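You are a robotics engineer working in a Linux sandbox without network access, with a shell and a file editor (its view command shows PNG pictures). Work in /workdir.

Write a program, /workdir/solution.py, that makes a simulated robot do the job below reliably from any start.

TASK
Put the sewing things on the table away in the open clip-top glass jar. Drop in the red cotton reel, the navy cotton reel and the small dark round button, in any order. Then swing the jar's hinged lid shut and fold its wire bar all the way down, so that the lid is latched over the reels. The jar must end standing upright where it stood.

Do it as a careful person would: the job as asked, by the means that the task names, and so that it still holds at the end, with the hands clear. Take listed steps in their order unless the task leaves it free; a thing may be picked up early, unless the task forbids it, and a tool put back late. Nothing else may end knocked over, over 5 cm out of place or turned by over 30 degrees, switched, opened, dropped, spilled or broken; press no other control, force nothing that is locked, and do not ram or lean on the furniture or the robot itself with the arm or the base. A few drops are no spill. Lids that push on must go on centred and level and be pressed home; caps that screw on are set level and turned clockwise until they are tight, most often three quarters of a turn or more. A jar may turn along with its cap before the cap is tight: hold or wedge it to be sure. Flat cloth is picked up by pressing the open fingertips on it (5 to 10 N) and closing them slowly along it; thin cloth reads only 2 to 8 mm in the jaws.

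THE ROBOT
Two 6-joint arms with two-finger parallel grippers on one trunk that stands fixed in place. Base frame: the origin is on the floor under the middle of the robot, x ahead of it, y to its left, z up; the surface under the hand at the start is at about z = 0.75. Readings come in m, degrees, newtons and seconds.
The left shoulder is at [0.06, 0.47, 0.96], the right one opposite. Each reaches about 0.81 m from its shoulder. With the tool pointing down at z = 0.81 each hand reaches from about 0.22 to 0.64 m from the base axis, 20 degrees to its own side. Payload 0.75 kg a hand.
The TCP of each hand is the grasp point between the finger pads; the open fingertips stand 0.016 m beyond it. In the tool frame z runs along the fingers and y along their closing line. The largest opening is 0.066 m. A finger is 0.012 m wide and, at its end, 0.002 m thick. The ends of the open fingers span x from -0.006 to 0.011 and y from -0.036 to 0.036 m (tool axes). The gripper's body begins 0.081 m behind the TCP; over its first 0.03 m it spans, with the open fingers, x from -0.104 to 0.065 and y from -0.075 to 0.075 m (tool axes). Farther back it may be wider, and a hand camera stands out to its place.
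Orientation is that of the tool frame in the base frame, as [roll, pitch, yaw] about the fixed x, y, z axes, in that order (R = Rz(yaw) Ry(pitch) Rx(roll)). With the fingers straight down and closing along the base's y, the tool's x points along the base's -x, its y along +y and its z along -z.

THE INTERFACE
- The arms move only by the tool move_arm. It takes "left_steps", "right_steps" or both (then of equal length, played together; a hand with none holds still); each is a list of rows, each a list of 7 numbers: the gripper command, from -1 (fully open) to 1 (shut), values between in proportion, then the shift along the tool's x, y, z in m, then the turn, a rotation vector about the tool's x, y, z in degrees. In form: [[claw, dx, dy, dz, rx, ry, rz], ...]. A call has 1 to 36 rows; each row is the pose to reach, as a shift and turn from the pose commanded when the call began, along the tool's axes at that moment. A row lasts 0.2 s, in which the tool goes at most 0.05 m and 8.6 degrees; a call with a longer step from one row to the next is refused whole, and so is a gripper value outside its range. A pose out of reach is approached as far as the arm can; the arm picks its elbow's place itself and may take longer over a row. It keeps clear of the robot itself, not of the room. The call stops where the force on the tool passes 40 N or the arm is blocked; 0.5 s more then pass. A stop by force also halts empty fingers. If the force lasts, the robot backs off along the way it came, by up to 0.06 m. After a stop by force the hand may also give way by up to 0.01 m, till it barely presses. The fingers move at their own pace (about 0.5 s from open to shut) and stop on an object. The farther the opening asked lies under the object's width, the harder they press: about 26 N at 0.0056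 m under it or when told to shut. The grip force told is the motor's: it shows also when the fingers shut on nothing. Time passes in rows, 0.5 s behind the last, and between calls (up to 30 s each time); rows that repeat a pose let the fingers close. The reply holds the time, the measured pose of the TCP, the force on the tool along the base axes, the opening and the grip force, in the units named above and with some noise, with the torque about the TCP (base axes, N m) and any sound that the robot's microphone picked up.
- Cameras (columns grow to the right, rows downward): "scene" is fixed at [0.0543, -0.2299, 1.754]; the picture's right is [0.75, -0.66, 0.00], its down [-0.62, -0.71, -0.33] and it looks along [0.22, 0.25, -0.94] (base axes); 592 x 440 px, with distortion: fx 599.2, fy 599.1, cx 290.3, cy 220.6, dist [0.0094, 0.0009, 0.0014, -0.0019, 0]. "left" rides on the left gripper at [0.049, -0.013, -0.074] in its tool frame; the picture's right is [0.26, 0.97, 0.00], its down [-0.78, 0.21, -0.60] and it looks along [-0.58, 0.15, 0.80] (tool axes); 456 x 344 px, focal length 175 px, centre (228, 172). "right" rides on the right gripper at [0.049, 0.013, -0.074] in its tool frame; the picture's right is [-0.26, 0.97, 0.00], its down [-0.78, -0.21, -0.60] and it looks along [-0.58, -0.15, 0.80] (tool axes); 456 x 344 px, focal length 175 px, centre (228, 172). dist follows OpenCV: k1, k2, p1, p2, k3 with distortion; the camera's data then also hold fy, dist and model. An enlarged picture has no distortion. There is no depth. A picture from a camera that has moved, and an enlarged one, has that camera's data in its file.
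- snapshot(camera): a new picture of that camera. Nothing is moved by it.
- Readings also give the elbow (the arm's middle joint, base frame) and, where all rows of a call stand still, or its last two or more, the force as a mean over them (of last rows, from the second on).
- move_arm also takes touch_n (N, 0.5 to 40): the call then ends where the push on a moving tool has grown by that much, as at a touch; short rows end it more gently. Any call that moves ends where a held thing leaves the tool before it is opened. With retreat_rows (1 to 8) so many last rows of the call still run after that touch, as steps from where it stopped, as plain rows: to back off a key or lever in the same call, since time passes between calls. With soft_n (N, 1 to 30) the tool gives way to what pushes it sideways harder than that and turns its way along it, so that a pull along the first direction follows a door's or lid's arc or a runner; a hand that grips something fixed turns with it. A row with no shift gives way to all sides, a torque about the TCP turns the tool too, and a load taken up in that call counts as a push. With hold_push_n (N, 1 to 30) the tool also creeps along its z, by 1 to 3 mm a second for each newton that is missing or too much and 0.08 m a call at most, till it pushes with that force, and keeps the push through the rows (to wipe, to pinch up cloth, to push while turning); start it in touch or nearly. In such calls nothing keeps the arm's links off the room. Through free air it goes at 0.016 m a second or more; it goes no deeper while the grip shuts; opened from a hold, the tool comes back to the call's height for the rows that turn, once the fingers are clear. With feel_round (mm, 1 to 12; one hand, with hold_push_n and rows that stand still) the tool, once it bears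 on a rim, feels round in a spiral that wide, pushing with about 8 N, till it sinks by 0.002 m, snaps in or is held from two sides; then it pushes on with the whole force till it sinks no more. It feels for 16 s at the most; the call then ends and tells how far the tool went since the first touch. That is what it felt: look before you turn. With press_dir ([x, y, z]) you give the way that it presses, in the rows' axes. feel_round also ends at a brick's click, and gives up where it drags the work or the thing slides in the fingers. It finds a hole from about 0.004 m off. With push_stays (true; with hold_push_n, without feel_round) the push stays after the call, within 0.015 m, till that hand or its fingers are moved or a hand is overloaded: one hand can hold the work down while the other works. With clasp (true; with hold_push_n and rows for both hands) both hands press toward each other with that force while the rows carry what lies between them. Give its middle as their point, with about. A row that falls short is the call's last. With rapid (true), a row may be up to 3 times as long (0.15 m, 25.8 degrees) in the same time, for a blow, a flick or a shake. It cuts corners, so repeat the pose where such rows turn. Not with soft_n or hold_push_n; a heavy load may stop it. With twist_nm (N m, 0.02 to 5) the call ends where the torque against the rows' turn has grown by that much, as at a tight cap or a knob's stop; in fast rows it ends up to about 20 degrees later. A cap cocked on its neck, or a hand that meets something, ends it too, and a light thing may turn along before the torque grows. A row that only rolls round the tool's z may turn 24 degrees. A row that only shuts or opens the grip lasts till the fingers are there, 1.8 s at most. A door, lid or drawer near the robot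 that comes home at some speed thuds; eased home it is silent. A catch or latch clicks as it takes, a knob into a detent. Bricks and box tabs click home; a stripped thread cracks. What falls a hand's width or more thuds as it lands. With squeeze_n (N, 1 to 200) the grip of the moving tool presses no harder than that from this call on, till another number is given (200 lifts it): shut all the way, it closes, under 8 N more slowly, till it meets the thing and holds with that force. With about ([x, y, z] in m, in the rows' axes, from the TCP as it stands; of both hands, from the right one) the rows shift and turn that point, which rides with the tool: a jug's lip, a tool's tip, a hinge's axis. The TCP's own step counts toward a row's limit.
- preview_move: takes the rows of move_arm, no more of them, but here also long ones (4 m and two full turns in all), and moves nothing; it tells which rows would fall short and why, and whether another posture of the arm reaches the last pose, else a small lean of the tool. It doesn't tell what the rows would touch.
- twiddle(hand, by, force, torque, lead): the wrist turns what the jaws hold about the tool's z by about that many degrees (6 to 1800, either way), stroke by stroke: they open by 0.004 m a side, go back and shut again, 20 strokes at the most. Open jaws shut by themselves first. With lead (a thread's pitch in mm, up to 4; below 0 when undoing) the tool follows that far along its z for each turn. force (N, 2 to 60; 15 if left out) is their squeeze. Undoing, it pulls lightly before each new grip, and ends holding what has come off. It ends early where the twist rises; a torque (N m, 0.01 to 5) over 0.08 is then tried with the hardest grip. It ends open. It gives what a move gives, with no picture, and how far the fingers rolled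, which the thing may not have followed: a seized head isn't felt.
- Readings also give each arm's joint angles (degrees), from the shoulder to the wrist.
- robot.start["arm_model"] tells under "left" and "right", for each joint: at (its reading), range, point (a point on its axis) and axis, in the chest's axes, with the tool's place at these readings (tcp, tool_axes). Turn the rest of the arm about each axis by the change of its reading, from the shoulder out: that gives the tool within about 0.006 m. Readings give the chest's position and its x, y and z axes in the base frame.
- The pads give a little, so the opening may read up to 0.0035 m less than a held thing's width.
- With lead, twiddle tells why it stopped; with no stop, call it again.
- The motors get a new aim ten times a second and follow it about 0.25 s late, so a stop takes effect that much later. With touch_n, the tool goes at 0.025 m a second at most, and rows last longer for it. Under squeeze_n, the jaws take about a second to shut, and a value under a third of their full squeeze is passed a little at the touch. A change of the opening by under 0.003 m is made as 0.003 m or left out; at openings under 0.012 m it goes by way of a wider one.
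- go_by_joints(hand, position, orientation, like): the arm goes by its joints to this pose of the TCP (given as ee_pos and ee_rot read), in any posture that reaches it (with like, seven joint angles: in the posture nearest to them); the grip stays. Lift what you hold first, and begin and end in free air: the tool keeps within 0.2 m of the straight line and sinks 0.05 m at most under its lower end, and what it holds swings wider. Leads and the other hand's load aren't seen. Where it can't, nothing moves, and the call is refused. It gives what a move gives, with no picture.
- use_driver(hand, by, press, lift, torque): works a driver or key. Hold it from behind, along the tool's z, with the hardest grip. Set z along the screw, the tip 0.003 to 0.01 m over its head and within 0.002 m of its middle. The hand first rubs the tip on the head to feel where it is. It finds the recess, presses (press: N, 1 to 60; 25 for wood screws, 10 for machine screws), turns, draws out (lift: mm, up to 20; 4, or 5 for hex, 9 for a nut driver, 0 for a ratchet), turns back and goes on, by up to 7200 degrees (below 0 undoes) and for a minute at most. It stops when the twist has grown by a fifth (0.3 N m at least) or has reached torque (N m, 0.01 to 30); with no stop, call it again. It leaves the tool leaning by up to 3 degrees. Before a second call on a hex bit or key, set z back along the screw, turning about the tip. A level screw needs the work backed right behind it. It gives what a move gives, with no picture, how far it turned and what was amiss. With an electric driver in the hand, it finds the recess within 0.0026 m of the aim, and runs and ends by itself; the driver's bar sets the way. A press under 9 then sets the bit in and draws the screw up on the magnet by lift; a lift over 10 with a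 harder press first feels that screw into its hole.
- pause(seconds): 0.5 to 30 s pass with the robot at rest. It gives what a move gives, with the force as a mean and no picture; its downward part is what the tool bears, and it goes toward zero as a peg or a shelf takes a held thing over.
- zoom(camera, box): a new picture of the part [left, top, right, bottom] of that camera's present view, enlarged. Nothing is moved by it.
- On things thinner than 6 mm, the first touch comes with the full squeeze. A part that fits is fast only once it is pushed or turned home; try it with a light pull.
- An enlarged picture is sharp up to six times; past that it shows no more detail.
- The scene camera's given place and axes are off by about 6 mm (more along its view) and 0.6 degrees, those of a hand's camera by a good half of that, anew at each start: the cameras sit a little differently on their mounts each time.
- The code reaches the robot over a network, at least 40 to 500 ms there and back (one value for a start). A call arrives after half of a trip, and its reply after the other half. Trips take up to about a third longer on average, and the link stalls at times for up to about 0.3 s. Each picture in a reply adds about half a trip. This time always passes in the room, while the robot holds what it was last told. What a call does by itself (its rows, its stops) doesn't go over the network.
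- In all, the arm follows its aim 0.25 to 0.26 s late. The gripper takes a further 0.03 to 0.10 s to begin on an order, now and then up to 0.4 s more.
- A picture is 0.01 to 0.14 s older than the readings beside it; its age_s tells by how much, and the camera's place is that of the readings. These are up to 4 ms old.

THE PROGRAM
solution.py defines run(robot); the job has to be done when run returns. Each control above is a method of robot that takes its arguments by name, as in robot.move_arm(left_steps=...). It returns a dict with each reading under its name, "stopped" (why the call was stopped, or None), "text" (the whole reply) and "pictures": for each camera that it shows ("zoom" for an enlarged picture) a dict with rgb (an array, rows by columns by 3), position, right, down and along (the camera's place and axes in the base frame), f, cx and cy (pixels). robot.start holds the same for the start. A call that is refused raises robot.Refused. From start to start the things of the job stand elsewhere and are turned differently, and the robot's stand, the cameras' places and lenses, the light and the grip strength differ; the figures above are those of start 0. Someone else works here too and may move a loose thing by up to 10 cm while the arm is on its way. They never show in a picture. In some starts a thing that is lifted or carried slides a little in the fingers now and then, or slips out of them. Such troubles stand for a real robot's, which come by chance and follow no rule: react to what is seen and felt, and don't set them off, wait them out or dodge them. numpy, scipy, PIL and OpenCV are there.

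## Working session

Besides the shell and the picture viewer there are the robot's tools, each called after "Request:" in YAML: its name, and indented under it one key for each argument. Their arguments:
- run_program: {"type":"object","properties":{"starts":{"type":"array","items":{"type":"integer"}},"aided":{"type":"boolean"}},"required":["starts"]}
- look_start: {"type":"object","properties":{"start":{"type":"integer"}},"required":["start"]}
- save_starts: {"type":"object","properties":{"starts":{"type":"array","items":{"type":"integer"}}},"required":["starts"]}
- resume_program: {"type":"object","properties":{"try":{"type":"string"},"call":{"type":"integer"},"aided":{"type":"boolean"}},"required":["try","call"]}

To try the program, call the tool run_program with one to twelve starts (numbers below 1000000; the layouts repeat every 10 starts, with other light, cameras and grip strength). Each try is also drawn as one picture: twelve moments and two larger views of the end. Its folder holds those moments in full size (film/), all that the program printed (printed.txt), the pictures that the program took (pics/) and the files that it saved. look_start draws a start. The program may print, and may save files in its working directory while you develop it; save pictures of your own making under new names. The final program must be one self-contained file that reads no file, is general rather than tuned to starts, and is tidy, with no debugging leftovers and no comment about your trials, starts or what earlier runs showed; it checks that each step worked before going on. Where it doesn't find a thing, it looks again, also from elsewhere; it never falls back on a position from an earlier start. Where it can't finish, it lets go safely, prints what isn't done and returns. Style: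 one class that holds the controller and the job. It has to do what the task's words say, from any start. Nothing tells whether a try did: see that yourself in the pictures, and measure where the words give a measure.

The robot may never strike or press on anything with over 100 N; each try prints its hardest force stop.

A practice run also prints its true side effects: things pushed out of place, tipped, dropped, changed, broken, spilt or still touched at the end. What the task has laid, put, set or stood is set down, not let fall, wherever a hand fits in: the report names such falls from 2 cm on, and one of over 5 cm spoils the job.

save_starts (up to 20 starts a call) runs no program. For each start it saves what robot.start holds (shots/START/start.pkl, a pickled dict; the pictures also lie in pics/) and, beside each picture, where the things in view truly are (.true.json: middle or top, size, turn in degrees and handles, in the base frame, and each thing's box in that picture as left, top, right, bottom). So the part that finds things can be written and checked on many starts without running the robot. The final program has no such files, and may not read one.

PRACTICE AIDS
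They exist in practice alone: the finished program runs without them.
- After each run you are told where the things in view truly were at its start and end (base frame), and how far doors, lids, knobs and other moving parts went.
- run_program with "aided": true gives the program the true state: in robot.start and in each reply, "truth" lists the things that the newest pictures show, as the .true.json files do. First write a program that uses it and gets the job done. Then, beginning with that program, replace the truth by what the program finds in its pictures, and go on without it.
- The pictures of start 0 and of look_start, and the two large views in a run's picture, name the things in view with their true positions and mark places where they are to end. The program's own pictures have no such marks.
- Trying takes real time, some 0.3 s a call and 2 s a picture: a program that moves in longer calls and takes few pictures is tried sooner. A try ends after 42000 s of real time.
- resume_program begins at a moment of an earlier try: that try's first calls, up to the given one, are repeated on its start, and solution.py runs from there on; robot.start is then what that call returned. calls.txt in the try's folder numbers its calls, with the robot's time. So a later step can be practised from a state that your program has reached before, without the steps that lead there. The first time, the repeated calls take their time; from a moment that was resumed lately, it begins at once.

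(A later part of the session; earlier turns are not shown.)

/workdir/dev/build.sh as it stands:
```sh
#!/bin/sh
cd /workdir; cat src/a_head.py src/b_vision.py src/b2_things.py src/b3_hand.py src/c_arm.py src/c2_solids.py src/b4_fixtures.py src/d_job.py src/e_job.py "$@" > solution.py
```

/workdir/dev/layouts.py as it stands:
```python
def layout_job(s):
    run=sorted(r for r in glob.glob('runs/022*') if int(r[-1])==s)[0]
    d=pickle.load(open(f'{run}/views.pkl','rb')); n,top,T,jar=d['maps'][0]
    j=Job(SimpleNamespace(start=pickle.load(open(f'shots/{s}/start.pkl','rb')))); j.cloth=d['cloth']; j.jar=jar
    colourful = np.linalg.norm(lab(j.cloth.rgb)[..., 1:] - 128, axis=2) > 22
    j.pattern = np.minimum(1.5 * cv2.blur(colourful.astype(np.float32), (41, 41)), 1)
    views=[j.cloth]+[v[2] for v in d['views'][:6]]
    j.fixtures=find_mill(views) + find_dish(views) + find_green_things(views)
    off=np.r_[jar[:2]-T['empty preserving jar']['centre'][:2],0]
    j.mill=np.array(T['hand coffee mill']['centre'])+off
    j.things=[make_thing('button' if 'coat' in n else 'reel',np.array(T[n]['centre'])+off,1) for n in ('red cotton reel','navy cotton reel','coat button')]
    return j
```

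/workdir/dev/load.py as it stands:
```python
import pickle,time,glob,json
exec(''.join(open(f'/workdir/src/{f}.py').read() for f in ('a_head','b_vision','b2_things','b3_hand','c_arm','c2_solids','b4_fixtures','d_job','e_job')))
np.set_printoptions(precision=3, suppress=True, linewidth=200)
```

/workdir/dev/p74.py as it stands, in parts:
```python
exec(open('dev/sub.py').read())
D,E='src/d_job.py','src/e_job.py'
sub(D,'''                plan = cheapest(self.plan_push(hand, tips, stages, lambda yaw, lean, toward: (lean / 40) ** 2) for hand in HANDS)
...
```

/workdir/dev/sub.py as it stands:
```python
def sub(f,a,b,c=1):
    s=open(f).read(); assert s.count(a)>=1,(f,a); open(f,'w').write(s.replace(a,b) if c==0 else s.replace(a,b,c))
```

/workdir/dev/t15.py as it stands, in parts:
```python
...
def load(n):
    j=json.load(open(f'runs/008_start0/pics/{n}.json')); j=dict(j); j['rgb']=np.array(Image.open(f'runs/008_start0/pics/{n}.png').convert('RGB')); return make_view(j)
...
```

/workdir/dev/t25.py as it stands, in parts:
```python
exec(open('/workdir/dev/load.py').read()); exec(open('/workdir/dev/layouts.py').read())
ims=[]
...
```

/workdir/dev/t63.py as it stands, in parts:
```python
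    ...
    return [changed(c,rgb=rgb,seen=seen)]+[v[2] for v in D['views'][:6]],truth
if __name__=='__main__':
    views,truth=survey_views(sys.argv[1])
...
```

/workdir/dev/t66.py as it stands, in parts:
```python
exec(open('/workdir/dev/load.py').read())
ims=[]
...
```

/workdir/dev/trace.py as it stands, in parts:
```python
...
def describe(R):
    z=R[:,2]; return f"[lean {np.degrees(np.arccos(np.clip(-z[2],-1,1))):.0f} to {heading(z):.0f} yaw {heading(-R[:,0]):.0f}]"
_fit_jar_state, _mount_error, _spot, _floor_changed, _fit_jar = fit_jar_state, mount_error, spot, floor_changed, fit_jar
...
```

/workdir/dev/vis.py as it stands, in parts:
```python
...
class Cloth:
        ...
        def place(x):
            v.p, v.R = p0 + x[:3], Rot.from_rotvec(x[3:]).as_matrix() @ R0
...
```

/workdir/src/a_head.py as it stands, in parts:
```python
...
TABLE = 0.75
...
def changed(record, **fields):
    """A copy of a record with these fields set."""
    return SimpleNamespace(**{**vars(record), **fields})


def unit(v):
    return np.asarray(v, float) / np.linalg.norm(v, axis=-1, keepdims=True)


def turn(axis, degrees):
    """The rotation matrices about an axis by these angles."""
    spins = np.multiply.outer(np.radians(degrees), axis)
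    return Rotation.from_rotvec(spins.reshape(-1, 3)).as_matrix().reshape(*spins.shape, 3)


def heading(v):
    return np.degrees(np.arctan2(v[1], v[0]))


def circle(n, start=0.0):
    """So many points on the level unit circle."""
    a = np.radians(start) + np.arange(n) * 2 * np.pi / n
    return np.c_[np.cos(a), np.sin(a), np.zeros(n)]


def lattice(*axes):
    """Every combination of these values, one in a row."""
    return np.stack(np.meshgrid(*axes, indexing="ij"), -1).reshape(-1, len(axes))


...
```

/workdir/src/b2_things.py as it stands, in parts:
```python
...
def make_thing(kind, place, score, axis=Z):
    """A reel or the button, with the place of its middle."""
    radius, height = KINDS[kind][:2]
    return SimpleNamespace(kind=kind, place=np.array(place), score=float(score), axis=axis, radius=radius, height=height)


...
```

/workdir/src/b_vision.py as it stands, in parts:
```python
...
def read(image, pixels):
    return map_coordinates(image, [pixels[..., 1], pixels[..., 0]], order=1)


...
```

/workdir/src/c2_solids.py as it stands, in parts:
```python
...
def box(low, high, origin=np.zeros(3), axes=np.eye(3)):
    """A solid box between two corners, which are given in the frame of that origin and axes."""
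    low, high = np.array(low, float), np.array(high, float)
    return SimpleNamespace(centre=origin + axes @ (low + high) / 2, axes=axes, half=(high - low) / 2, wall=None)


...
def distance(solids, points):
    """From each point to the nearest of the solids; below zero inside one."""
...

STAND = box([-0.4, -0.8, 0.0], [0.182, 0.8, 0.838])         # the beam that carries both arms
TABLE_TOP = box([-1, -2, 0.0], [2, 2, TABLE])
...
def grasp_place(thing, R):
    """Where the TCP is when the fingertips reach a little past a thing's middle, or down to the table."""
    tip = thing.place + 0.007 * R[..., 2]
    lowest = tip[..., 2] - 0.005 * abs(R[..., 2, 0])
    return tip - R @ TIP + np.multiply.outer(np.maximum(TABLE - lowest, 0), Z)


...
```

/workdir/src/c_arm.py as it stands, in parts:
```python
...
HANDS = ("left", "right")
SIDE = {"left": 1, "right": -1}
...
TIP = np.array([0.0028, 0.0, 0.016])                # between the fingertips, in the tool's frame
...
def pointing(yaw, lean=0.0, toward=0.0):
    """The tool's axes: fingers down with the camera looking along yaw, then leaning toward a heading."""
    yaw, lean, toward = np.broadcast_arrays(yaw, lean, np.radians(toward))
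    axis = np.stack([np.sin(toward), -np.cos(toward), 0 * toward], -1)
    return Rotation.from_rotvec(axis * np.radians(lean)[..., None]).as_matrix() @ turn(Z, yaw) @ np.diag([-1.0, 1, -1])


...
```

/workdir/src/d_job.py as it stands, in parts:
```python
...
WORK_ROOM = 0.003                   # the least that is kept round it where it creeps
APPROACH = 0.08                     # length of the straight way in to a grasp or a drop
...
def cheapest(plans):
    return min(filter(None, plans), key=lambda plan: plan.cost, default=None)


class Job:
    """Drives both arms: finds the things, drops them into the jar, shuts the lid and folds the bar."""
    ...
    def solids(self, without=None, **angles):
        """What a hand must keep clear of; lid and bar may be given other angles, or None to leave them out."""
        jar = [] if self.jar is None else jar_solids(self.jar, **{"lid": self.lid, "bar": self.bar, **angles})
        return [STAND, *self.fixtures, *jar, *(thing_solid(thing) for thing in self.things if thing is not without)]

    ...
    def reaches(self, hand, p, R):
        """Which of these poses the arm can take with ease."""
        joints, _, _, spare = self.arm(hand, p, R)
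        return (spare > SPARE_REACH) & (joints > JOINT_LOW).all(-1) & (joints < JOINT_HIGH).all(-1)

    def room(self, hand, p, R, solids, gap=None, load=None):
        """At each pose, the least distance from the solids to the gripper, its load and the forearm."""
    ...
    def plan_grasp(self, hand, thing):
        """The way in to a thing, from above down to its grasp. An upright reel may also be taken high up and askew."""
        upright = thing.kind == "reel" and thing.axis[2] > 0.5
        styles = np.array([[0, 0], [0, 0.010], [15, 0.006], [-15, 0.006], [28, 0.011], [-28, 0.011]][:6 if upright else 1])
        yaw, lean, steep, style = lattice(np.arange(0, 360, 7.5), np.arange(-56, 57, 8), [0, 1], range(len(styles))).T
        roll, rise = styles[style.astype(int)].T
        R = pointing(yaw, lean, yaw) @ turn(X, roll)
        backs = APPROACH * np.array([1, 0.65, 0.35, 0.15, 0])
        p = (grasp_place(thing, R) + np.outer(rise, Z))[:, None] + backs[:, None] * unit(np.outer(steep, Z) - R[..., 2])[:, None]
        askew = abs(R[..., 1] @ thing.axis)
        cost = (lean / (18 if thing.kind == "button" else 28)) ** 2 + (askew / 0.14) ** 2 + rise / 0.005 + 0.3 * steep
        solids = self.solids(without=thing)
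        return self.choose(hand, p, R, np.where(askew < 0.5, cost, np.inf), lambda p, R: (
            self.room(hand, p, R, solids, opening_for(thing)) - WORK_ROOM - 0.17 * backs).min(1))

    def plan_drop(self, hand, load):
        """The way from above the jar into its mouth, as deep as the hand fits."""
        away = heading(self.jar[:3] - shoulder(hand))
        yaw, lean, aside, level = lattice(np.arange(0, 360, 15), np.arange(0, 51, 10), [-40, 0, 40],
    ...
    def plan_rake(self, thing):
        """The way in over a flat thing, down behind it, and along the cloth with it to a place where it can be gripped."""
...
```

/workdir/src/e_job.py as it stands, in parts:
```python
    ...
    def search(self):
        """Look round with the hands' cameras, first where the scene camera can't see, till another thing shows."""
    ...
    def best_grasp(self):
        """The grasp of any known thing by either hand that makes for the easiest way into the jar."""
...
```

View /workdir/tmp/m.png

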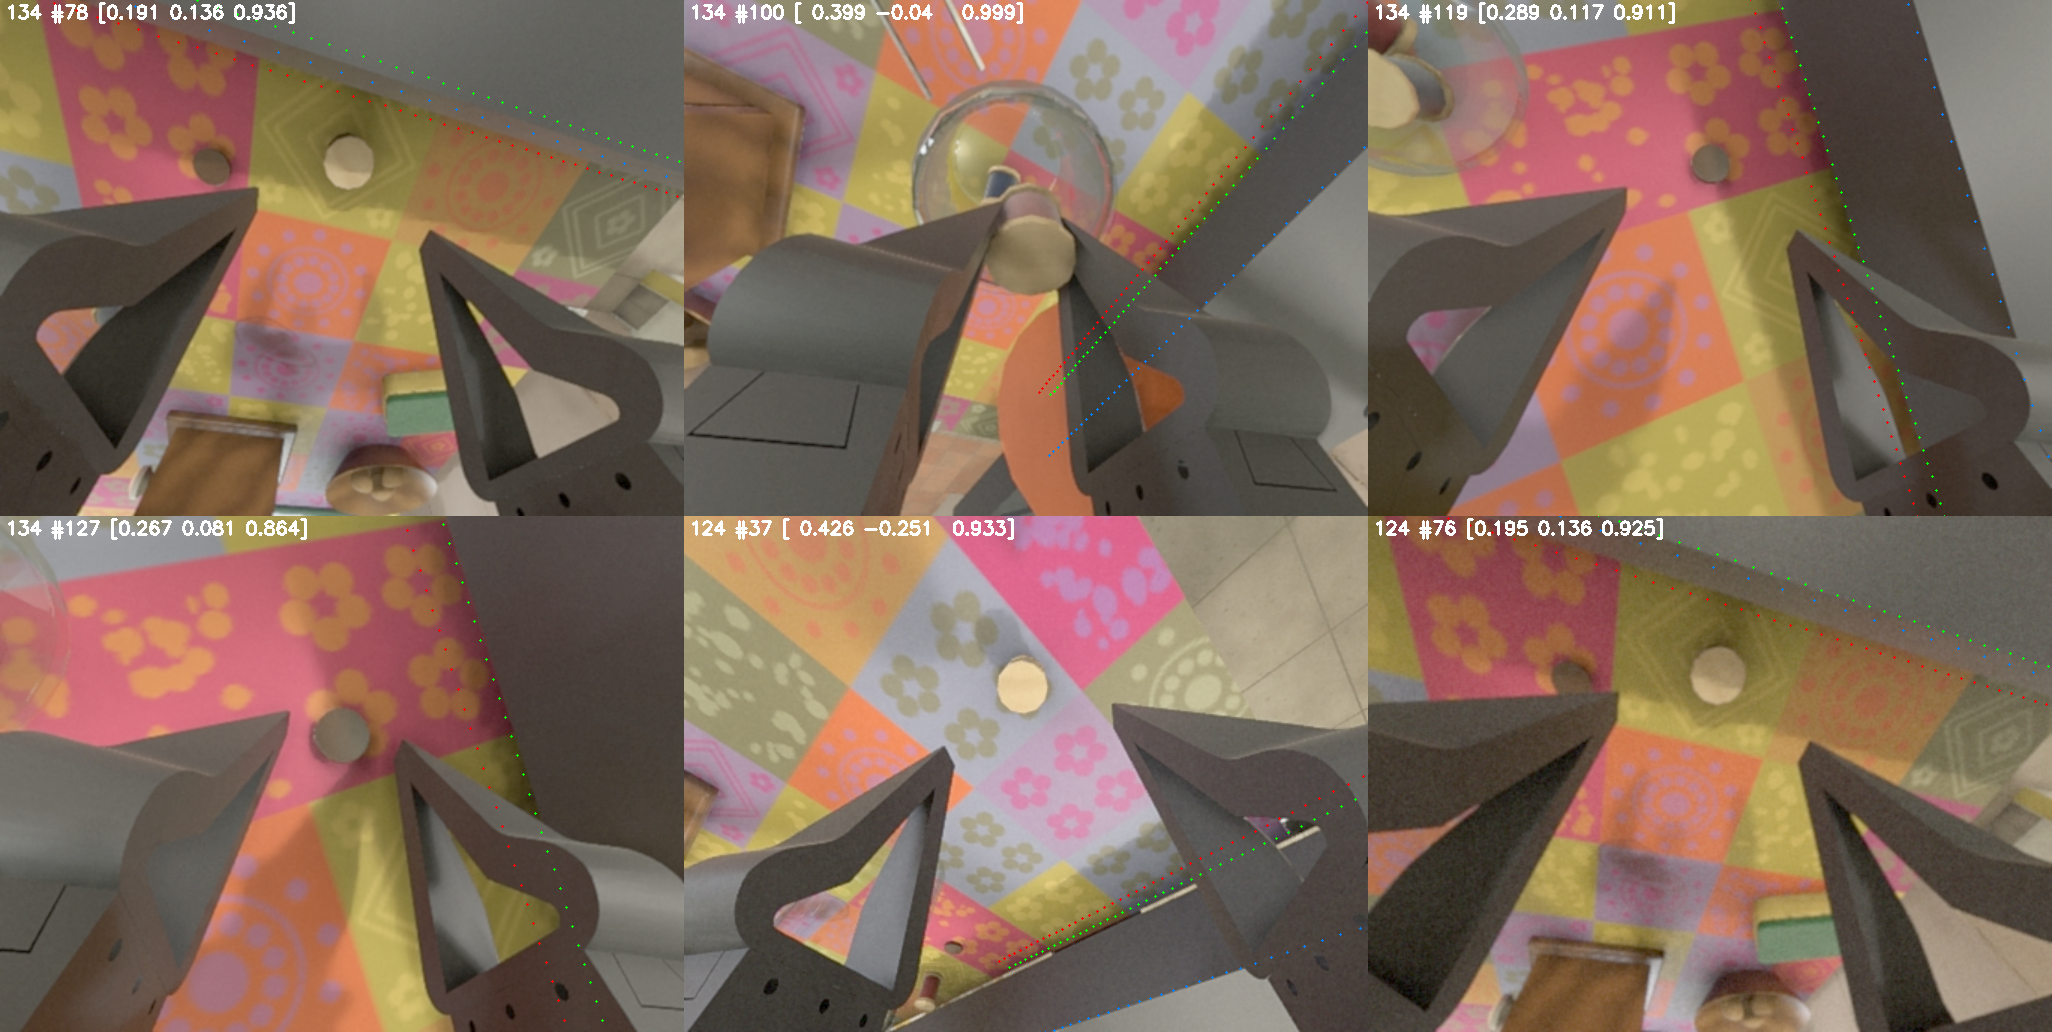

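```bash
cd /workdir; cat > dev/t67.py <<'EOF'
# which displaced places (<=10 cm) have no plan
import os,sys
os.environ['OMP_NUM_THREADS']=os.environ['OPENBLAS_NUM_THREADS']='1'
exec(open('/workdir/dev/load.py').read()); exec(open('/workdir/dev/layouts.py').read())
cv2.setNumThreads(1)
from multiprocessing import Pool
def job_for(s):
    f=f'tmp/layout{s}.pkl'
    if not os.path.exists(f):
        j=layout_job(s); T=pickle.load(open(sorted(r for r in glob.glob('runs/022*') if int(r[-1])==s)[0]+'/views.pkl','rb'))['maps'][0][2]
        off=np.r_[j.jar[:2]-T['empty preserving jar']['centre'][:2],0]
        j.jar[:3]-=off
        for x in j.fixtures: x.centre=x.centre-off
        for x in j.things: x.place=x.place-off
        j.cloth=changed(j.cloth,p=j.cloth.p-off)
        pickle.dump({k:getattr(j,k) for k in ('jar','fixtures','things','cloth','pattern')},open(f,'wb'))
    j=Job(SimpleNamespace(start=pickle.load(open(f'shots/{s}/start.pkl','rb')))); vars(j).update(pickle.load(open(f,'rb'))); return j
def samples(j,s,n=60):
    rng=np.random.default_rng(s); things=j.things; j.things=[]; out=[]
    for t in things:
        k=0
        while k<n:
            p=t.place+rng.uniform(.04,.10)*circle(1,rng.uniform(0,360))[0]
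            if p[0]<.19 or distance(j.solids(),p)<t.radius+.008: continue
            k+=1; out.append(changed(t,place=p))
    return out
def verdict(j,t):
    j.things=[t]
    hands=sorted(HANDS,key=lambda h:-SIDE[h]*t.place[1])
    if any(j.plan_grasp(h,t) for h in hands): return 'g'
    return 'r' if t.kind=='button' and j.plan_rake(t) else 'X'
def one(s):
    j=job_for(s); res=[]; t0=time.time()
    for t in samples(j,s): res.append((t,verdict(j,t)))
    print(s,[''.join(sorted(v for t,v in res[i*60:i*60+60] if v!='g')) for i in range(3)],round(time.time()-t0),flush=True)
    return res
if __name__=='__main__':
    with Pool(2) as p: R=p.map(one,range(10),1)
    pickle.dump(R,open(sys.argv[1],'wb'))
EOF
python dev/t67.py tmp/feas_v2.pkl
```

```text
0 ['', '', ''] 20
1 ['', '', ''] 25
2 ['', '', ''] 37
3 ['', '', 'rrr'] 87
5 ['', '', ''] 29
6 ['', '', ''] 47
7 ['', '', ''] 25
8 ['', '', ''] 25
9 ['', 'X', ''] 28
Still running in the background as job /tmp/bash_jobs.1000/30172e421030 (pid 9353).
```

```bash
cd /workdir && cat > dev/t68.py <<'EOF'
import re,glob,math
for d in sorted(glob.glob('runs/0[123]*')):
    if d[5:8] in ('015','016','017','018','023','024','025','026','027','028'): continue
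    try: L=open(d+'/log.txt').read().split('\n')
    except: continue
    last={}; jar=None
    for l in L:
        m=re.search(r'jar \[(.*?)\]',l)
        if m: jar=[float(x) for x in m[1].split(',')]
        for k in ('red','nav','coa'):
            m=re.search(k+r'\[(.*?)\]',l)
            if m:
                p=[float(x) for x in m[1].split(',')]
                if k in last and abs(p[2]-last[k][2])<.0015 and p[2]<.769 and math.dist(p,last[k])>.012 and math.dist(p[:2],jar[:2])>.05:
                    print(d[5:],k,last[k][:2],p[:2],round(math.dist(p,last[k]),3),'to jar',round(math.dist(p[:2],jar[:2]),3))
                last[k]=p
EOF
python dev/t68.py
```

```text
Traceback (most recent call last):
  File "/workdir/dev/t68.py", line 9, in <module>
    if m: jar=[float(x) for x in m[1].split(',')]
               ~~~~~^^^
ValueError: could not convert string to float: '  0.2858  -0.0261  -0.0051 130.9   '
```

```bash
cd /workdir && sed -i "s/re.search(r'jar \\\\\[(.\*?)\\\\\]',l)/re.search(r' jar \\\\[([-\\\\d.]+,.*?)\\\\]',l)/" dev/t68.py && grep -n "jar " dev/t68.py | head -3; python dev/t68.py; cat /tmp/bash_jobs.1000/30172e421030/stdout
```

```text
8:        m=re.search(r' jar \[([-\d.]+,.*?)\]',l)
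010_start0 red [0.404, 0.036] [0.366, 0.04] 0.038 to jar 0.108
010_start0 red [0.366, 0.04] [0.34, 0.042] 0.026 to jar 0.09
010_start2 red [0.377, 0.072] [0.469, 0.045] 0.096 to jar 0.103
010_start9 coa [0.459, -0.153] [0.512, -0.143] 0.054 to jar 0.174
012_start6 red [0.308, 0.298] [0.31, 0.313] 0.015 to jar 0.139
012_start6 red [0.31, 0.313] [0.32, 0.39] 0.078 to jar 0.216
013_start3 nav [0.586, -0.204] [0.581, -0.145] 0.059 to jar 0.219
013_start3 nav [0.581, -0.145] [0.578, -0.114] 0.031 to jar 0.199
013_start6 nav [0.313, -0.083] [0.282, -0.068] 0.034 to jar 0.244
013_start6 nav [0.282, -0.068] [0.264, -0.059] 0.02 to jar 0.239
014_start20 coa [0.356, -0.221] [0.382, -0.158] 0.068 to jar 0.172
014_start21 nav [0.441, -0.121] [0.458, -0.175] 0.057 to jar 0.2
014_start21 nav [0.458, -0.175] [0.469, -0.21] 0.037 to jar 0.237
014_start28 nav [0.381, -0.145] [0.472, -0.148] 0.091 to jar 0.244
020_start51 red [0.452, 0.136] [0.479, 0.19] 0.06 to jar 0.222
022_start59 nav [0.503, -0.084] [0.575, -0.083] 0.072 to jar 0.186
022_start60 red [0.404, 0.036] [0.402, -0.019] 0.055 to jar 0.125
022_start60 red [0.402, -0.019] [0.401, -0.047] 0.028 to jar 0.126
022_start61 red [0.451, 0.134] [0.491, 0.165] 0.051 to jar 0.209
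029_start101 nav [0.441, -0.121] [0.461, -0.133] 0.023 to jar 0.167
029_start101 nav [0.461, -0.133] [0.521, -0.167] 0.069 to jar 0.231
030_start112 nav [0.233, -0.171] [0.236, -0.213] 0.042 to jar 0.245
030_start113 red [0.492, 0.136] [0.515, 0.082] 0.059 to jar 0.138
031_start120 nav [0.412, -0.271] [0.461, -0.297] 0.055 to jar 0.331
031_start120 nav [0.461, -0.297] [0.487, -0.31] 0.029 to jar 0.356
031_start123 nav [0.586, -0.204] [0.573, -0.193] 0.017 to jar 0.247
031_start123 nav [0.573, -0.193] [0.532, -0.161] 0.052 to jar 0.196
031_start128 red [0.351, 0.202] [0.341, 0.19] 0.016 to jar 0.147
031_start128 red [0.341, 0.19] [0.317, 0.161] 0.038 to jar 0.117
032_start132 nav [0.233, -0.171] [0.217, -0.207] 0.039 to jar 0.255
032_start132 nav [0.217, -0.207] [0.21, -0.224] 0.018 to jar 0.272
032_start132 nav [0.21, -0.224] [0.202, -0.242] 0.02 to jar 0.29
032_start137 coa [0.275, 0.137] [0.237, 0.215] 0.087 to jar 0.188
0 ['', '', ''] 20
1 ['', '', ''] 25
2 ['', '', ''] 37
3 ['', '', 'rrr'] 87
5 ['', '', ''] 29
6 ['', '', ''] 47
7 ['', '', ''] 25
8 ['', '', ''] 25
9 ['', 'X', ''] 28
```

```bash
cd /workdir && cat /tmp/bash_jobs.1000/30172e421030/stdout | tail -1; cat > dev/t69.py <<'EOF'
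import sys
__name__='x'
exec(open('/workdir/dev/t67.py').read())
R=pickle.load(open(sys.argv[1],'rb'))
for s,res in enumerate(R):
    for t,v in res:
        if v!='g': print(s,t.kind,t.place[:2],v)
EOF
python dev/t69.py tmp/feas_v2.pkl
```

```text
4 ['', '', 'XXXXrrrrrrrrrr'] 665
3 button [0.315 0.011] r
3 button [ 0.343 -0.038] r
3 button [0.334 0.008] r
4 button [ 0.235 -0.008] r
4 button [0.236 0.012] r
4 button [0.227 0.008] r
4 button [0.307 0.02 ] X
4 button [0.203 0.077] r
4 button [0.211 0.035] r
4 button [0.232 0.015] r
4 button [ 0.255 -0.007] X
4 button [0.221 0.032] r
4 button [0.203 0.09 ] r
4 button [0.244 0.022] r
4 button [ 0.242 -0.012] r
4 button [ 0.298 -0.003] X
4 button [0.252 0.002] X
9 reel [0.48  0.009] X
```

```bash
cd /workdir && python - <<'EOF'
import sys; sys.path.insert(0,'dev')
from sub import sub
sub('src/c2_solids.py','STAND = box([-0.4, -0.8, 0.0], [0.182, 0.8, 0.838])         # the beam that carries both arms','STAND = box([-0.4, -0.8, 0.768], [0.182, 0.8, 0.838])       # the beam that carries both arms')
EOF
cat > dev/t70.py <<'EOF'
import sys
__name__='x'
exec(open('/workdir/dev/t67.py').read())
def describe(R):
    z=R[:,2]; return f"[lean {np.degrees(np.arccos(np.clip(-z[2],-1,1))):.0f} to {heading(z):.0f} yaw {heading(-R[:,0]):.0f}]"
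j=job_for(4); j.things=[]
yaw, lean, toward = lattice(np.arange(0, 360, 10), np.arange(0, 65, 6), np.arange(0, 360, 15)).T
Rall=pointing(yaw,lean,toward)
yaw, lean = lattice(np.arange(0, 360, 5), np.arange(-56, 57, 4)).T
Rg=pointing(yaw,lean,yaw)
S=j.solids()
for xy in ((.194,.003),(.255,-.007),(.252,.002),(.235,-.008),(.232,.015),(.211,.035),(.203,.077),(.298,-.003),(.307,.02)):
    t=make_thing('button',[*xy,TABLE+.0025],1); out=f'{xy}'
    for name,R,gap,place in (('grasp44',Rg,.044,None),('grasp34',Rg,.034,None),('tip',Rall,0,t.place),('behind-y',Rall,0,t.place+[0,.02,0])):
        best=(-1,)
        for h in HANDS:
            p=grasp_place(t,R) if place is None else place-R@TIP
            ok=j.reaches(h,p,R)
            if ok.any():
                r=j.room(h,p[ok],R[ok],S,gap); best=max(best,(r.max(),h[0],describe(R[ok][r.argmax()])))
        out+=f' | {name} {best[0]*1000:.0f} {best[1:]}'.replace("'",'')
    print(out,flush=True)
EOF
python dev/t70.py
```

```text
(0.194, 0.003) | grasp44 -3 (r, [lean 12 to 180 yaw 180]) | grasp34 -2 (r, [lean 40 to 155 yaw 155]) | tip 9 (r, [lean 36 to 150 yaw -174]) | behind-y 9 (r, [lean 48 to 135 yaw -179])
(0.255, -0.007) | grasp44 6 (r, [lean 8 to -25 yaw 155]) | grasp34 6 (r, [lean 8 to -25 yaw 155]) | tip 12 (r, [lean 30 to 90 yaw 163]) | behind-y 12 (l, [lean 48 to -105 yaw -112])
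(0.252, 0.002) | grasp44 6 (r, [lean 8 to -20 yaw 160]) | grasp34 6 (r, [lean 8 to -20 yaw 160]) | tip 11 (l, [lean 24 to -90 yaw -171]) | behind-y 18 (l, [lean 42 to -105 yaw -4])
(0.235, -0.008) | grasp44 12 (r, [lean 4 to -0 yaw 180]) | grasp34 12 (r, [lean 4 to -0 yaw 180]) | tip 19 (r, [lean 6 to 90 yaw -170]) | behind-y 14 (l, [lean 36 to -120 yaw 116])
(0.232, 0.015) | grasp44 11 (r, [lean 4 to -0 yaw 180]) | grasp34 11 (r, [lean 4 to -0 yaw 180]) | tip 14 (l, [lean 36 to -120 yaw 116]) | behind-y 18 (l, [lean 42 to -120 yaw -158])
(0.211, 0.035) | grasp44 8 (l, [lean 48 to -140 yaw -140]) | grasp34 9 (l, [lean 48 to -140 yaw -140]) | tip 23 (l, [lean 42 to -135 yaw -178]) | behind-y 23 (l, [lean 36 to -135 yaw -176])
(0.203, 0.077) | grasp44 7 (l, [lean 52 to -160 yaw -160]) | grasp34 8 (l, [lean 48 to -155 yaw -155]) | tip 21 (l, [lean 36 to -150 yaw 95]) | behind-y 21 (l, [lean 36 to -150 yaw 95])
(0.298, -0.003) | grasp44 -1 (l, [lean 44 to -75 yaw 105]) | grasp34 3 (l, [lean 44 to -75 yaw 105]) | tip 8 (l, [lean 48 to -75 yaw -121]) | behind-y 18 (l, [lean 42 to -75 yaw -4])
(0.307, 0.02) | grasp44 2 (l, [lean 44 to -70 yaw 110]) | grasp34 3 (l, [lean 40 to -80 yaw 100]) | tip 17 (l, [lean 42 to -75 yaw -4]) | behind-y 21 (l, [lean 42 to -90 yaw 148])
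```

```bash
cd /workdir && python - <<'EOF'
import sys; sys.path.insert(0,'dev')
from sub import sub
sub('src/d_job.py','''        """The way in to a thing, from above down to its grasp. An upright reel may also be taken high up and askew."""
        upright = thing.kind == "reel" and thing.axis[2] > 0.5
        styles = np.array([[0, 0], [0, 0.010], [15, 0.006], [-15, 0.006], [28, 0.011], [-28, 0.011]][:6 if upright else 1])
        yaw, lean, steep, style = lattice(np.arange(0, 360, 7.5), np.arange(-56, 57, 8), [0, 1], range(len(styles))).T
        roll, rise = styles[style.astype(int)].T
        R = pointing(yaw, lean, yaw) @ turn(X, roll)
        backs = APPROACH * np.array([1, 0.65, 0.35, 0.15, 0])
        p = (grasp_place(thing, R) + np.outer(rise, Z))[:, None] + backs[:, None] * unit(np.outer(steep, Z) - R[..., 2])[:, None]
        askew = abs(R[..., 1] @ thing.axis)
        cost = (lean / (18 if thing.kind == "button" else 28)) ** 2 + (askew / 0.14) ** 2 + rise / 0.005 + 0.3 * steep
''','''        """The way in to a thing, from above down to its grasp.

        An upright reel may also be taken high up and askew. The flat button may also be come at from the side.
        """
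        flat = thing.kind == "button"
        upright = not flat and thing.axis[2] > 0.5
        styles = np.array([[0, 0], [0, 0.010], [15, 0.006], [-15, 0.006], [28, 0.011], [-28, 0.011]][:6 if upright else 1])
        slants = np.vstack([0 * Z, Z, Z + 1.6 * circle(8)])[:10 if flat else 2]
        yaw, lean, slant, style = lattice(np.arange(0, 360, 7.5), np.arange(-56, 57, 4 if flat else 8),
                                          range(len(slants)), range(len(styles))).T
        slant, (roll, rise) = slants[slant.astype(int)], styles[style.astype(int)].T
        R = pointing(yaw, lean, yaw) @ turn(X, roll)
        backs = APPROACH * np.array([1, 0.65, 0.35, 0.15, 0])
        p = (grasp_place(thing, R) + np.outer(rise, Z))[:, None] + backs[:, None] * unit(slant - R[..., 2])[:, None]
        askew = abs(R[..., 1] @ thing.axis)
        cost = (lean / (18 if flat else 28)) ** 2 + (askew / 0.14) ** 2 + rise / 0.005 + slant ** 2 @ [1, 1, 0.3]
''')
EOF
cat > dev/t71.py <<'EOF'
import sys
__name__='x'
exec(open('/workdir/dev/t67.py').read())
def describe(R):
    z=R[:,2]; return f"[lean {np.degrees(np.arccos(np.clip(-z[2],-1,1))):.0f} to {heading(z):.0f} yaw {heading(-R[:,0]):.0f}]"
R=pickle.load(open('tmp/feas_v2.pkl','rb'))
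cases=[(4,make_thing('button',[.194,.003,TABLE+.0025],1),'X')]+[(s,t,v) for s,res in enumerate(R) for t,v in res if v!='g' and t.kind=='button']
for s,t,v in cases:
    j=job_for(s); j.things=[t]; t0=time.time()
    g=cheapest(j.plan_grasp(h,t) for h in HANDS)
    print(s,t.place[:2],v,'->',g and (g.hand,describe(g.R),unit(g.places[0]-g.places[-1]),round(g.cost,1),(j.room(g.hand,g.places,np.broadcast_to(g.R,(5,3,3)),j.solids(without=t),.044)*1000).round()),round(time.time()-t0,1),flush=True)
EOF
python dev/t71.py
```

```text
4 [0.194 0.003] X -> None 9.8
3 [0.315 0.011] r -> ('left', '[lean 28 to -75 yaw 105]', array([-0.454,  0.574,  0.682]), np.float64(7.4), array([28., 21., 16., 12.,  9.], dtype=float32)) 6.6
3 [ 0.343 -0.038] r -> None 7.1
3 [0.334 0.008] r -> None 7.5
4 [ 0.235 -0.008] r -> ('left', '[lean 8 to -0 yaw 180]', array([-0.054, -0.626,  0.778]), np.float64(7.7), array([25., 14., 15., 15.,  6.], dtype=float32)) 6.8
4 [0.236 0.012] r -> ('left', '[lean 8 to 7 yaw -173]', array([-0.054,  0.621,  0.782]), np.float64(8.8), array([18., 14.,  9.,  9.,  6.], dtype=float32)) 7.4
4 [0.227 0.008] r -> ('left', '[lean 52 to -120 yaw -120]', array([0.14 , 0.808, 0.572]), np.float64(17.0), array([28., 20., 13.,  6.,  5.], dtype=float32)) 9.2
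4 [0.307 0.02 ] X -> None 7.9
4 [0.203 0.077] r -> ('left', '[lean 28 to -158 yaw 22]', array([0.165, 0.677, 0.717]), np.float64(9.6), array([18., 13.,  9.,  7.,  5.], dtype=float32)) 7.8
4 [0.211 0.035] r -> ('left', '[lean 48 to -135 yaw -135]', array([0.191, 0.772, 0.606]), np.float64(13.9), array([21., 16., 12.,  9.,  7.], dtype=float32)) 9.1
4 [0.232 0.015] r -> ('left', '[lean 8 to -0 yaw 180]', array([-0.054,  0.626,  0.778]), np.float64(7.1), array([21., 16., 12., 12.,  6.], dtype=float32)) 6.4
4 [ 0.255 -0.007] X -> None 8.9
4 [0.221 0.032] r -> ('left', '[lean 0 to 0 yaw 180]', array([0.   , 0.625, 0.781]), np.float64(6.6), array([23., 16., 12., 11., 11.], dtype=float32)) 6.3
4 [0.203 0.09 ] r -> ('left', '[lean 24 to -165 yaw 15]', array([0.152, 0.658, 0.738]), np.float64(7.6), array([20., 15., 12., 10.,  6.], dtype=float32)) 6.8
4 [0.244 0.022] r -> ('left', '[lean 40 to -113 yaw 68]', array([0.087, 0.776, 0.625]), np.float64(10.4), array([25., 19., 15., 12.,  7.], dtype=float32)) 8.9
4 [ 0.242 -0.012] r -> ('left', '[lean 8 to -0 yaw 180]', array([-0.054, -0.626,  0.778]), np.float64(7.2), array([26., 15., 12., 15.,  6.], dtype=float32)) 7.2
4 [ 0.298 -0.003] X -> None 9.0
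4 [0.252 0.002] X -> ('left', '[lean 52 to -105 yaw -105]', array([0.071, 0.823, 0.563]), np.float64(15.9), array([22., 17., 14., 11.,  6.], dtype=float32)) 10.4
```

```bash
cd /workdir && cat > dev/t72.py <<'EOF'
import sys
__name__='x'
exec(open('/workdir/dev/t67.py').read())
def describe(R):
    z=R[:,2]; return f"[lean {np.degrees(np.arccos(np.clip(-z[2],-1,1))):.0f} to {heading(z):.0f} yaw {heading(-R[:,0]):.0f}]"
j=job_for(4)
yaw, lean, toward = lattice(np.arange(0, 360, 15), np.arange(0, 65, 8), np.arange(0, 360, 15)).T
R=pointing(yaw+j.jar[3],lean,toward+j.jar[3])
for xy in ((.194,.003),(.255,-.007),(.298,-.003),(.307,.02)):
    thing=make_thing('button',[*xy,TABLE+.0025],1); j.things=[thing]
    solids=j.solids(without=thing); t0=time.time()
    print(xy)
    for a in (-112.5,-90,-67.5,-45,45,67.5,90,112.5):
      for L in (.04,):
        shift=L*circle(1,a)[0]
        behind = thing.place - (thing.radius + 0.014) * unit(shift)
        tips = behind + np.outer([1, 0.5, 0, 0, 0.5, 1], shift) + np.outer([0.05, 0.02, 0.013, 0, 0, 0], Z)
        stages = [(j.solids(), 0.015)] + [(j.solids(), WORK_ROOM)] * 3 + [(solids, WORK_ROOM)] * 2
        p = tips - (R @ TIP)[:, None]; best=(-1,)
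        for h in HANDS:
            ok=j.reaches(h,p,R[:,None]).all(1)
            ok[ok]=j.room(h,p[ok,3],R[ok],solids,0.)>-.004
            if not ok.any(): continue
            sl=np.array([j.room(h,p[ok,k],R[ok],s,0.)-n for k,(s,n) in enumerate(stages)]).T
            i=sl.min(1).argmax(); best=max(best,(sl[i].min(),h[0],describe(R[ok][i]),(sl[i]*1000).round()),key=lambda b:b[0])
        print('  ',a,L,best[1:],'behind',round(float(distance(solids,behind)),3),flush=True)
EOF
python dev/t72.py
```

```text
(0.194, 0.003)
   -112.5 0.04 ('r', '[lean 40 to 144 yaw -89]', array([-10.,  -5.,  -6.,  -7.,  -5.,   3.], dtype=float32)) behind 0.027
   -90 0.04 ('r', '[lean 48 to 129 yaw -108]', array([-6.,  4., -2., -3., -1., -1.], dtype=float32)) behind 0.02
   -67.5 0.04 ('r', '[lean 48 to 144 yaw -116]', array([-7., -1., -4., -7., -1.,  2.], dtype=float32)) behind 0.016
   -45 0.04 ('r', '[lean 48 to 144 yaw -105]', array([-19.,  -7.,  -9.,  -6.,  -7.,  -7.], dtype=float32)) behind 0.015
   45 0.04 ('r', '[lean 48 to 144 yaw -105]', array([-19.,  -5.,  -9.,  -6.,  -5.,  -8.], dtype=float32)) behind 0.015
   67.5 0.04 ('r', '[lean 40 to 144 yaw -179]', array([-12.,   2.,  -5.,  -3.,   4.,   3.], dtype=float32)) behind 0.016
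   90 0.04 ('r', '[lean 48 to 144 yaw -126]', array([-7.,  5.,  5.,  2.,  2., -6.], dtype=float32)) behind 0.02
   112.5 0.04 ('r', '[lean 40 to 144 yaw -89]', array([-10.,  -5.,  -7.,  -7.,  -5.,   2.], dtype=float32)) behind 0.027
(0.255, -0.007)
   -112.5 0.04 ('l', '[lean 16 to 54 yaw 173]', array([-2.,  8.,  1., -4., -4., -4.], dtype=float32)) behind 0.063
   -90 0.04 ('r', '[lean 48 to 99 yaw -12]', array([ 4.,  2., -1., -4.,  2.,  3.], dtype=float32)) behind 0.073
   -67.5 0.04 ('r', '[lean 40 to 99 yaw -15]', array([-4.,  4.,  0., -3.,  4.,  1.], dtype=float32)) behind 0.065
   -45 0.04 ('r', '[lean 48 to 99 yaw -12]', array([-1.,  7., -6., -6.,  3., -0.], dtype=float32)) behind 0.057
   45 0.04 ('r', '[lean 48 to 99 yaw 42]', array([-6., -6., -1., -1., -6., -8.], dtype=float32)) behind 0.057
   67.5 0.04 ('r', '[lean 48 to 99 yaw 42]', array([-4., -7., -2., -2., -7., -7.], dtype=float32)) behind 0.065
   90 0.04 ('r', '[lean 48 to 84 yaw -16]', array([-3., -5., -6., -6., -6., -6.], dtype=float32)) behind 0.071
   112.5 0.04 ('r', '[lean 48 to 99 yaw 42]', array([-4., -7., -6., -7., -7., -6.], dtype=float32)) behind 0.061
(0.298, -0.003)
   -112.5 0.04 ('r', '[lean 48 to 69 yaw -21]', array([ 8.,  4., -5., -5.,  4.,  5.], dtype=float32)) behind 0.023
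   -90 0.04 ('r', '[lean 48 to 69 yaw -21]', array([ 4.,  6.,  5., -3.,  5.,  5.], dtype=float32)) behind 0.033
   -67.5 0.04 ('r', '[lean 48 to 54 yaw -15]', array([-2.,  4., -3., -3.,  3.,  3.], dtype=float32)) behind 0.042
   -45 0.04 ('r', '[lean 56 to 84 yaw 84]', array([-9.,  6., -2., -5., -5., -5.], dtype=float32)) behind 0.048
   45 0.04 ('r', '[lean 48 to 84 yaw 4]', array([-15.,   3.,  12.,   2.,   2.,  -7.], dtype=float32)) behind 0.045
   67.5 0.04 ('l', '[lean 48 to -51 yaw 18]', array([-11.,   1.,  -6.,  -5.,   3.,   3.], dtype=float32)) behind 0.037
   90 0.04 ('l', '[lean 48 to -51 yaw 18]', array([-10.,   2.,  -8.,  -0.,   3.,   3.], dtype=float32)) behind 0.028
   112.5 0.04 ('r', '[lean 48 to 54 yaw -15]', array([-8.,  9., 11.,  3.,  3.,  1.], dtype=float32)) behind 0.018
(0.307, 0.02)
   -112.5 0.04 ('l', '[lean 32 to 39 yaw -92]', array([-12.,  -5., -10.,  -6.,  -6.,  -7.], dtype=float32)) behind 0.029
   -90 0.04 ('l', '[lean 40 to 24 yaw -29]', array([-8.,  3., -8., -2.,  0.,  3.], dtype=float32)) behind 0.038
   -67.5 0.04 ('l', '[lean 40 to 39 yaw -14]', array([-12.,   5.,  -7.,  -6.,  -7.,  -2.], dtype=float32)) behind 0.045
   -45 0.04 ('l', '[lean 24 to -36 yaw -36]', array([-15.,  -9.,  -4.,  -6.,  -6.,  -6.], dtype=float32)) behind 0.049
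   45 0.04 ('l', '[lean 48 to -96 yaw 153]', array([-6.,  4.,  1.,  0.,  3.,  3.], dtype=float32)) behind 0.036
   67.5 0.04 ('l', '[lean 48 to -81 yaw -12]', array([-2., 11.,  1., -3.,  3.,  3.], dtype=float32)) behind 0.027
   90 0.04 ('l', '[lean 48 to -51 yaw 18]', array([ 0., 11.,  8., -0.,  3.,  3.], dtype=float32)) behind 0.017
   112.5 0.04 ('l', '[lean 48 to -51 yaw 29]', array([-2.,  7., -3., -2.,  2.,  2.], dtype=float32)) behind 0.007
```

```bash
cd /workdir && cat > dev/t73.py <<'EOF'
import sys
__name__='x'
exec(open('/workdir/dev/t67.py').read())
def describe(R):
    z=R[:,2]; return f"[lean {np.degrees(np.arccos(np.clip(-z[2],-1,1))):.0f} to {heading(z):.0f} yaw {heading(-R[:,0]):.0f}]"
R=pickle.load(open('tmp/feas_v2.pkl','rb'))
cases=[(4,make_thing('button',[.194,.003,TABLE+.0025],1),'X')]+[(s,t,v) for s,res in enumerate(R) for t,v in res if v!='g']
for s,t,v in cases:
    j=job_for(s); j.things=[t]; out=f'{s} {t.kind} {t.place[:2]} {v}'
    for lid in (95,85):
        j.lid=lid; t0=time.time()
        g=j.best_grasp()
        out+=f' | {lid}: '+(f"{g.hand[0]} {describe(g.R)} {g.cost:.1f} room {1000*float(j.room(g.hand,g.places[-1],g.R,j.solids(without=t),.044)):.0f}" if g else 'none')
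    print(out,flush=True)
EOF
python dev/t73.py
```

```text
4 button [0.194 0.003] X | 95: none | 85: none
3 button [0.315 0.011] r | 95: l [lean 40 to -83 yaw 98] 12.6 room 14 | 85: r [lean 16 to -60 yaw 120] 14.0 room 5
3 button [ 0.343 -0.038] r | 95: r [lean 28 to 38 yaw -142] 16.8 room 3 | 85: r [lean 28 to 38 yaw -142] 17.6 room 3
3 button [0.334 0.008] r | 95: l [lean 52 to -45 yaw -45] 21.4 room 7 | 85: r [lean 52 to -8 yaw -8] 22.1 room 7
4 button [ 0.235 -0.008] r | 95: r [lean 4 to -7 yaw 172] 8.9 room 11 | 85: r [lean 8 to -0 yaw 180] 8.7 room 6
4 button [0.236 0.012] r | 95: r [lean 4 to -0 yaw 180] 8.5 room 12 | 85: r [lean 8 to -0 yaw 180] 8.7 room 6
4 button [0.227 0.008] r | 95: r [lean 0 to 0 yaw 180] 9.4 room 14 | 85: r [lean 0 to 0 yaw 180] 9.6 room 14
4 button [0.307 0.02 ] X | 95: none | 85: none
4 button [0.203 0.077] r | 95: l [lean 12 to 180 yaw 180] 14.5 room 6 | 85: l [lean 16 to 180 yaw 180] 33.9 room 10
4 button [0.211 0.035] r | 95: l [lean 12 to 180 yaw 180] 15.4 room 13 | 85: r [lean 4 to 180 yaw 180] 10.9 room 5
4 button [0.232 0.015] r | 95: r [lean 4 to -0 yaw 180] 8.4 room 11 | 85: r [lean 8 to -0 yaw 180] 8.8 room 6
4 button [ 0.255 -0.007] X | 95: l [lean 48 to -98 yaw -98] 25.0 room 4 | 85: r [lean 8 to -15 yaw 165] 12.7 room 6
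4 button [0.221 0.032] r | 95: r [lean 0 to 0 yaw 180] 10.8 room 11 | 85: r [lean 0 to 0 yaw 180] 8.8 room 11
4 button [0.203 0.09 ] r | 95: l [lean 16 to 180 yaw 180] 13.8 room 10 | 85: l [lean 20 to -172 yaw 7] 33.4 room 10
4 button [0.244 0.022] r | 95: r [lean 4 to -7 yaw 172] 9.7 room 14 | 85: r [lean 4 to -0 yaw 180] 9.8 room 14
4 button [ 0.242 -0.012] r | 95: r [lean 4 to -7 yaw 172] 8.9 room 13 | 85: r [lean 4 to -15 yaw 165] 9.5 room 9
4 button [ 0.298 -0.003] X | 95: none | 85: none
4 button [0.252 0.002] X | 95: l [lean 52 to -105 yaw -105] 24.6 room 6 | 85: r [lean 8 to -23 yaw 158] 12.3 room 5
9 reel [0.48  0.009] X | 95: none | 85: none
```

```bash
cd /workdir && cat > dev/t74.py <<'EOF'
import sys
__name__='x'
exec(open('/workdir/dev/t67.py').read())
def describe(R):
    z=R[:,2]; return f"[lean {np.degrees(np.arccos(np.clip(-z[2],-1,1))):.0f} to {heading(z):.0f} yaw {heading(-R[:,0]):.0f}]"
j=job_for(4)
yaw, lean, toward = lattice(np.arange(0, 360, 7.5), np.arange(0, 61, 4), np.arange(0, 360, 7.5)).T
keep=(lean>0)|(toward==0)
R=pointing(yaw+j.jar[3],lean,toward+j.jar[3])[keep]
def case(xy):
    thing=make_thing('button',[*xy,TABLE+.0025],1); j.things=[thing]
    solids=j.solids(without=thing); out=[str(xy)]
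    for a in (-112.5,-90,-67.5,67.5,90):
      d=circle(1,a)[0]; behind = thing.place - (thing.radius + 0.012) * d
      oks={}
      for h in HANDS:
          p=behind-R@TIP; ok=j.reaches(h,p,R); idx=np.nonzero(ok)[0]
          oks[h]=np.concatenate([b[j.room(h,p[b],R[b],j.solids(),0.)>0] for b in np.array_split(idx,60)])
      for name,outs,ups in (('A',[.04,.02,0,0,.02,.04],[.05,.02,.013,0,0,0]),('B',[.07,.03,0,0,.02,.04],[.03,.015,.010,0,0,0])):
        tips = behind + np.outer(outs,d) + np.outer(ups, Z)
        stages = [(j.solids(), 0.015)] + [(j.solids(), WORK_ROOM)] * 3 + [(solids, WORK_ROOM)] * 2
        best=(-1,)
        for h in HANDS:
            Q=R[oks[h]]
            if not len(Q): continue
            p = tips - (Q @ TIP)[:, None]; ok=j.reaches(h,p,Q[:,None]).all(1)
            if not ok.any(): continue
            sl=np.array([j.room(h,p[ok,k],Q[ok],s,0.)-n for k,(s,n) in enumerate(stages)]).T
            i=sl.min(1).argmax(); best=max(best,(sl[i].min(),h[0],describe(Q[ok][i]),(sl[i]*1000).round().astype(int)),key=lambda b:b[0])
        out.append(f'   {a} {name} {best[1:]}')
    return '\n'.join(out)
for xy in ((.194,.003),(.255,-.007),(.298,-.003)): print(case(xy),flush=True)
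EOF
time python dev/t74.py
```

```text
(0.194, 0.003)
   -112.5 A ('r', '[lean 32 to 136 yaw -86]', array([-12,   7,  -1,  -1,  -2,  -3]))
   -112.5 B ('l', '[lean 52 to -134 yaw -100]', array([-23,  -5,  -5,  -1,  -5,  -9]))
   -90 A ('r', '[lean 36 to 136 yaw -87]', array([-5,  6,  5, -1,  0,  0]))
   -90 B ('r', '[lean 40 to 136 yaw -89]', array([-5,  2,  2, -1, -1, -1]))
   -67.5 A ('r', '[lean 36 to 136 yaw -95]', array([-11,   5,  -2,  -3,  -2,   1]))
   -67.5 B ('r', '[lean 40 to 144 yaw -109]', array([ 2, -2, -3, -3, -3,  0]))
   67.5 A ('r', '[lean 44 to 144 yaw -169]', array([-11,   3,  -4,  -1,   6,  -6]))
   67.5 B ('r', '[lean 40 to 136 yaw -103]', array([-18,  -3,  -3,  -2,   0,  -8]))
   90 A ('l', '[lean 48 to -134 yaw 109]', array([-6,  6, -3, -2,  5,  5]))
   90 B ('l', '[lean 44 to -134 yaw 100]', array([-6,  6, -6, -2,  3,  3]))
(0.255, -0.007)
   -112.5 A ('l', '[lean 16 to 69 yaw -180]', array([-1,  7,  1, -1, -1, -1]))
   -112.5 B ('l', '[lean 12 to 54 yaw 173]', array([2, 9, 3, 3, 3, 3]))
   -90 A ('r', '[lean 36 to 91 yaw -24]', array([-3,  5, -2, -2,  4,  4]))
   -90 B ('l', '[lean 8 to 24 yaw -171]', array([4, 5, 6, 4, 4, 4]))
   -67.5 A ('l', '[lean 12 to 31 yaw 173]', array([-8,  0, 10, -3, -3, -3]))
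   -67.5 B ('r', '[lean 28 to 84 yaw 167]', array([5, 1, 7, 0, 2, 3]))
   67.5 A ('r', '[lean 44 to 91 yaw 37]', array([-3, -2,  1,  1, -5, -4]))
   67.5 B ('l', '[lean 32 to -96 yaw 118]', array([-12,  -1,  -1,  -2,  -2,   2]))
   90 A ('l', '[lean 48 to -89 yaw 6]', array([-5,  2,  2, -3,  2,  2]))
   90 B ('l', '[lean 12 to -36 yaw -171]', array([-2,  4,  9, -1, -1, -1]))
(0.298, -0.003)
   -112.5 A ('r', '[lean 48 to 54 yaw -31]', array([-6,  5,  5, -3,  3, -2]))
   -112.5 B ('l', '[lean 44 to -89 yaw 138]', array([-16,  -7,   5,   6,  -3,  -8]))
   -90 A ('r', '[lean 48 to 54 yaw -31]', array([-1,  4,  4, -2,  3,  3]))
   -90 B ('r', '[lean 48 to 69 yaw -16]', array([ 8,  8,  4, -3,  3,  3]))
   -67.5 A ('r', '[lean 48 to 54 yaw -21]', array([ 1,  5, -3, -3,  2,  2]))
   -67.5 B ('r', '[lean 48 to 54 yaw -21]', array([-1,  7, -3, -3,  2,  2]))
   67.5 A ('r', '[lean 52 to 76 yaw 11]', array([-11,   8,  10,  -3,  -3,  -6]))
   67.5 B ('l', '[lean 48 to -74 yaw 6]', array([-5,  5,  5, -1,  2,  2]))
   90 A ('r', '[lean 52 to 54 yaw -11]', array([-4,  2,  2, -3, -3, -3]))
   90 B ('l', '[lean 48 to -74 yaw 6]', array([10,  7, -2, -2,  2,  2]))
real	1m47.431s
user	1m42.750s
sys	0m4.411s
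```

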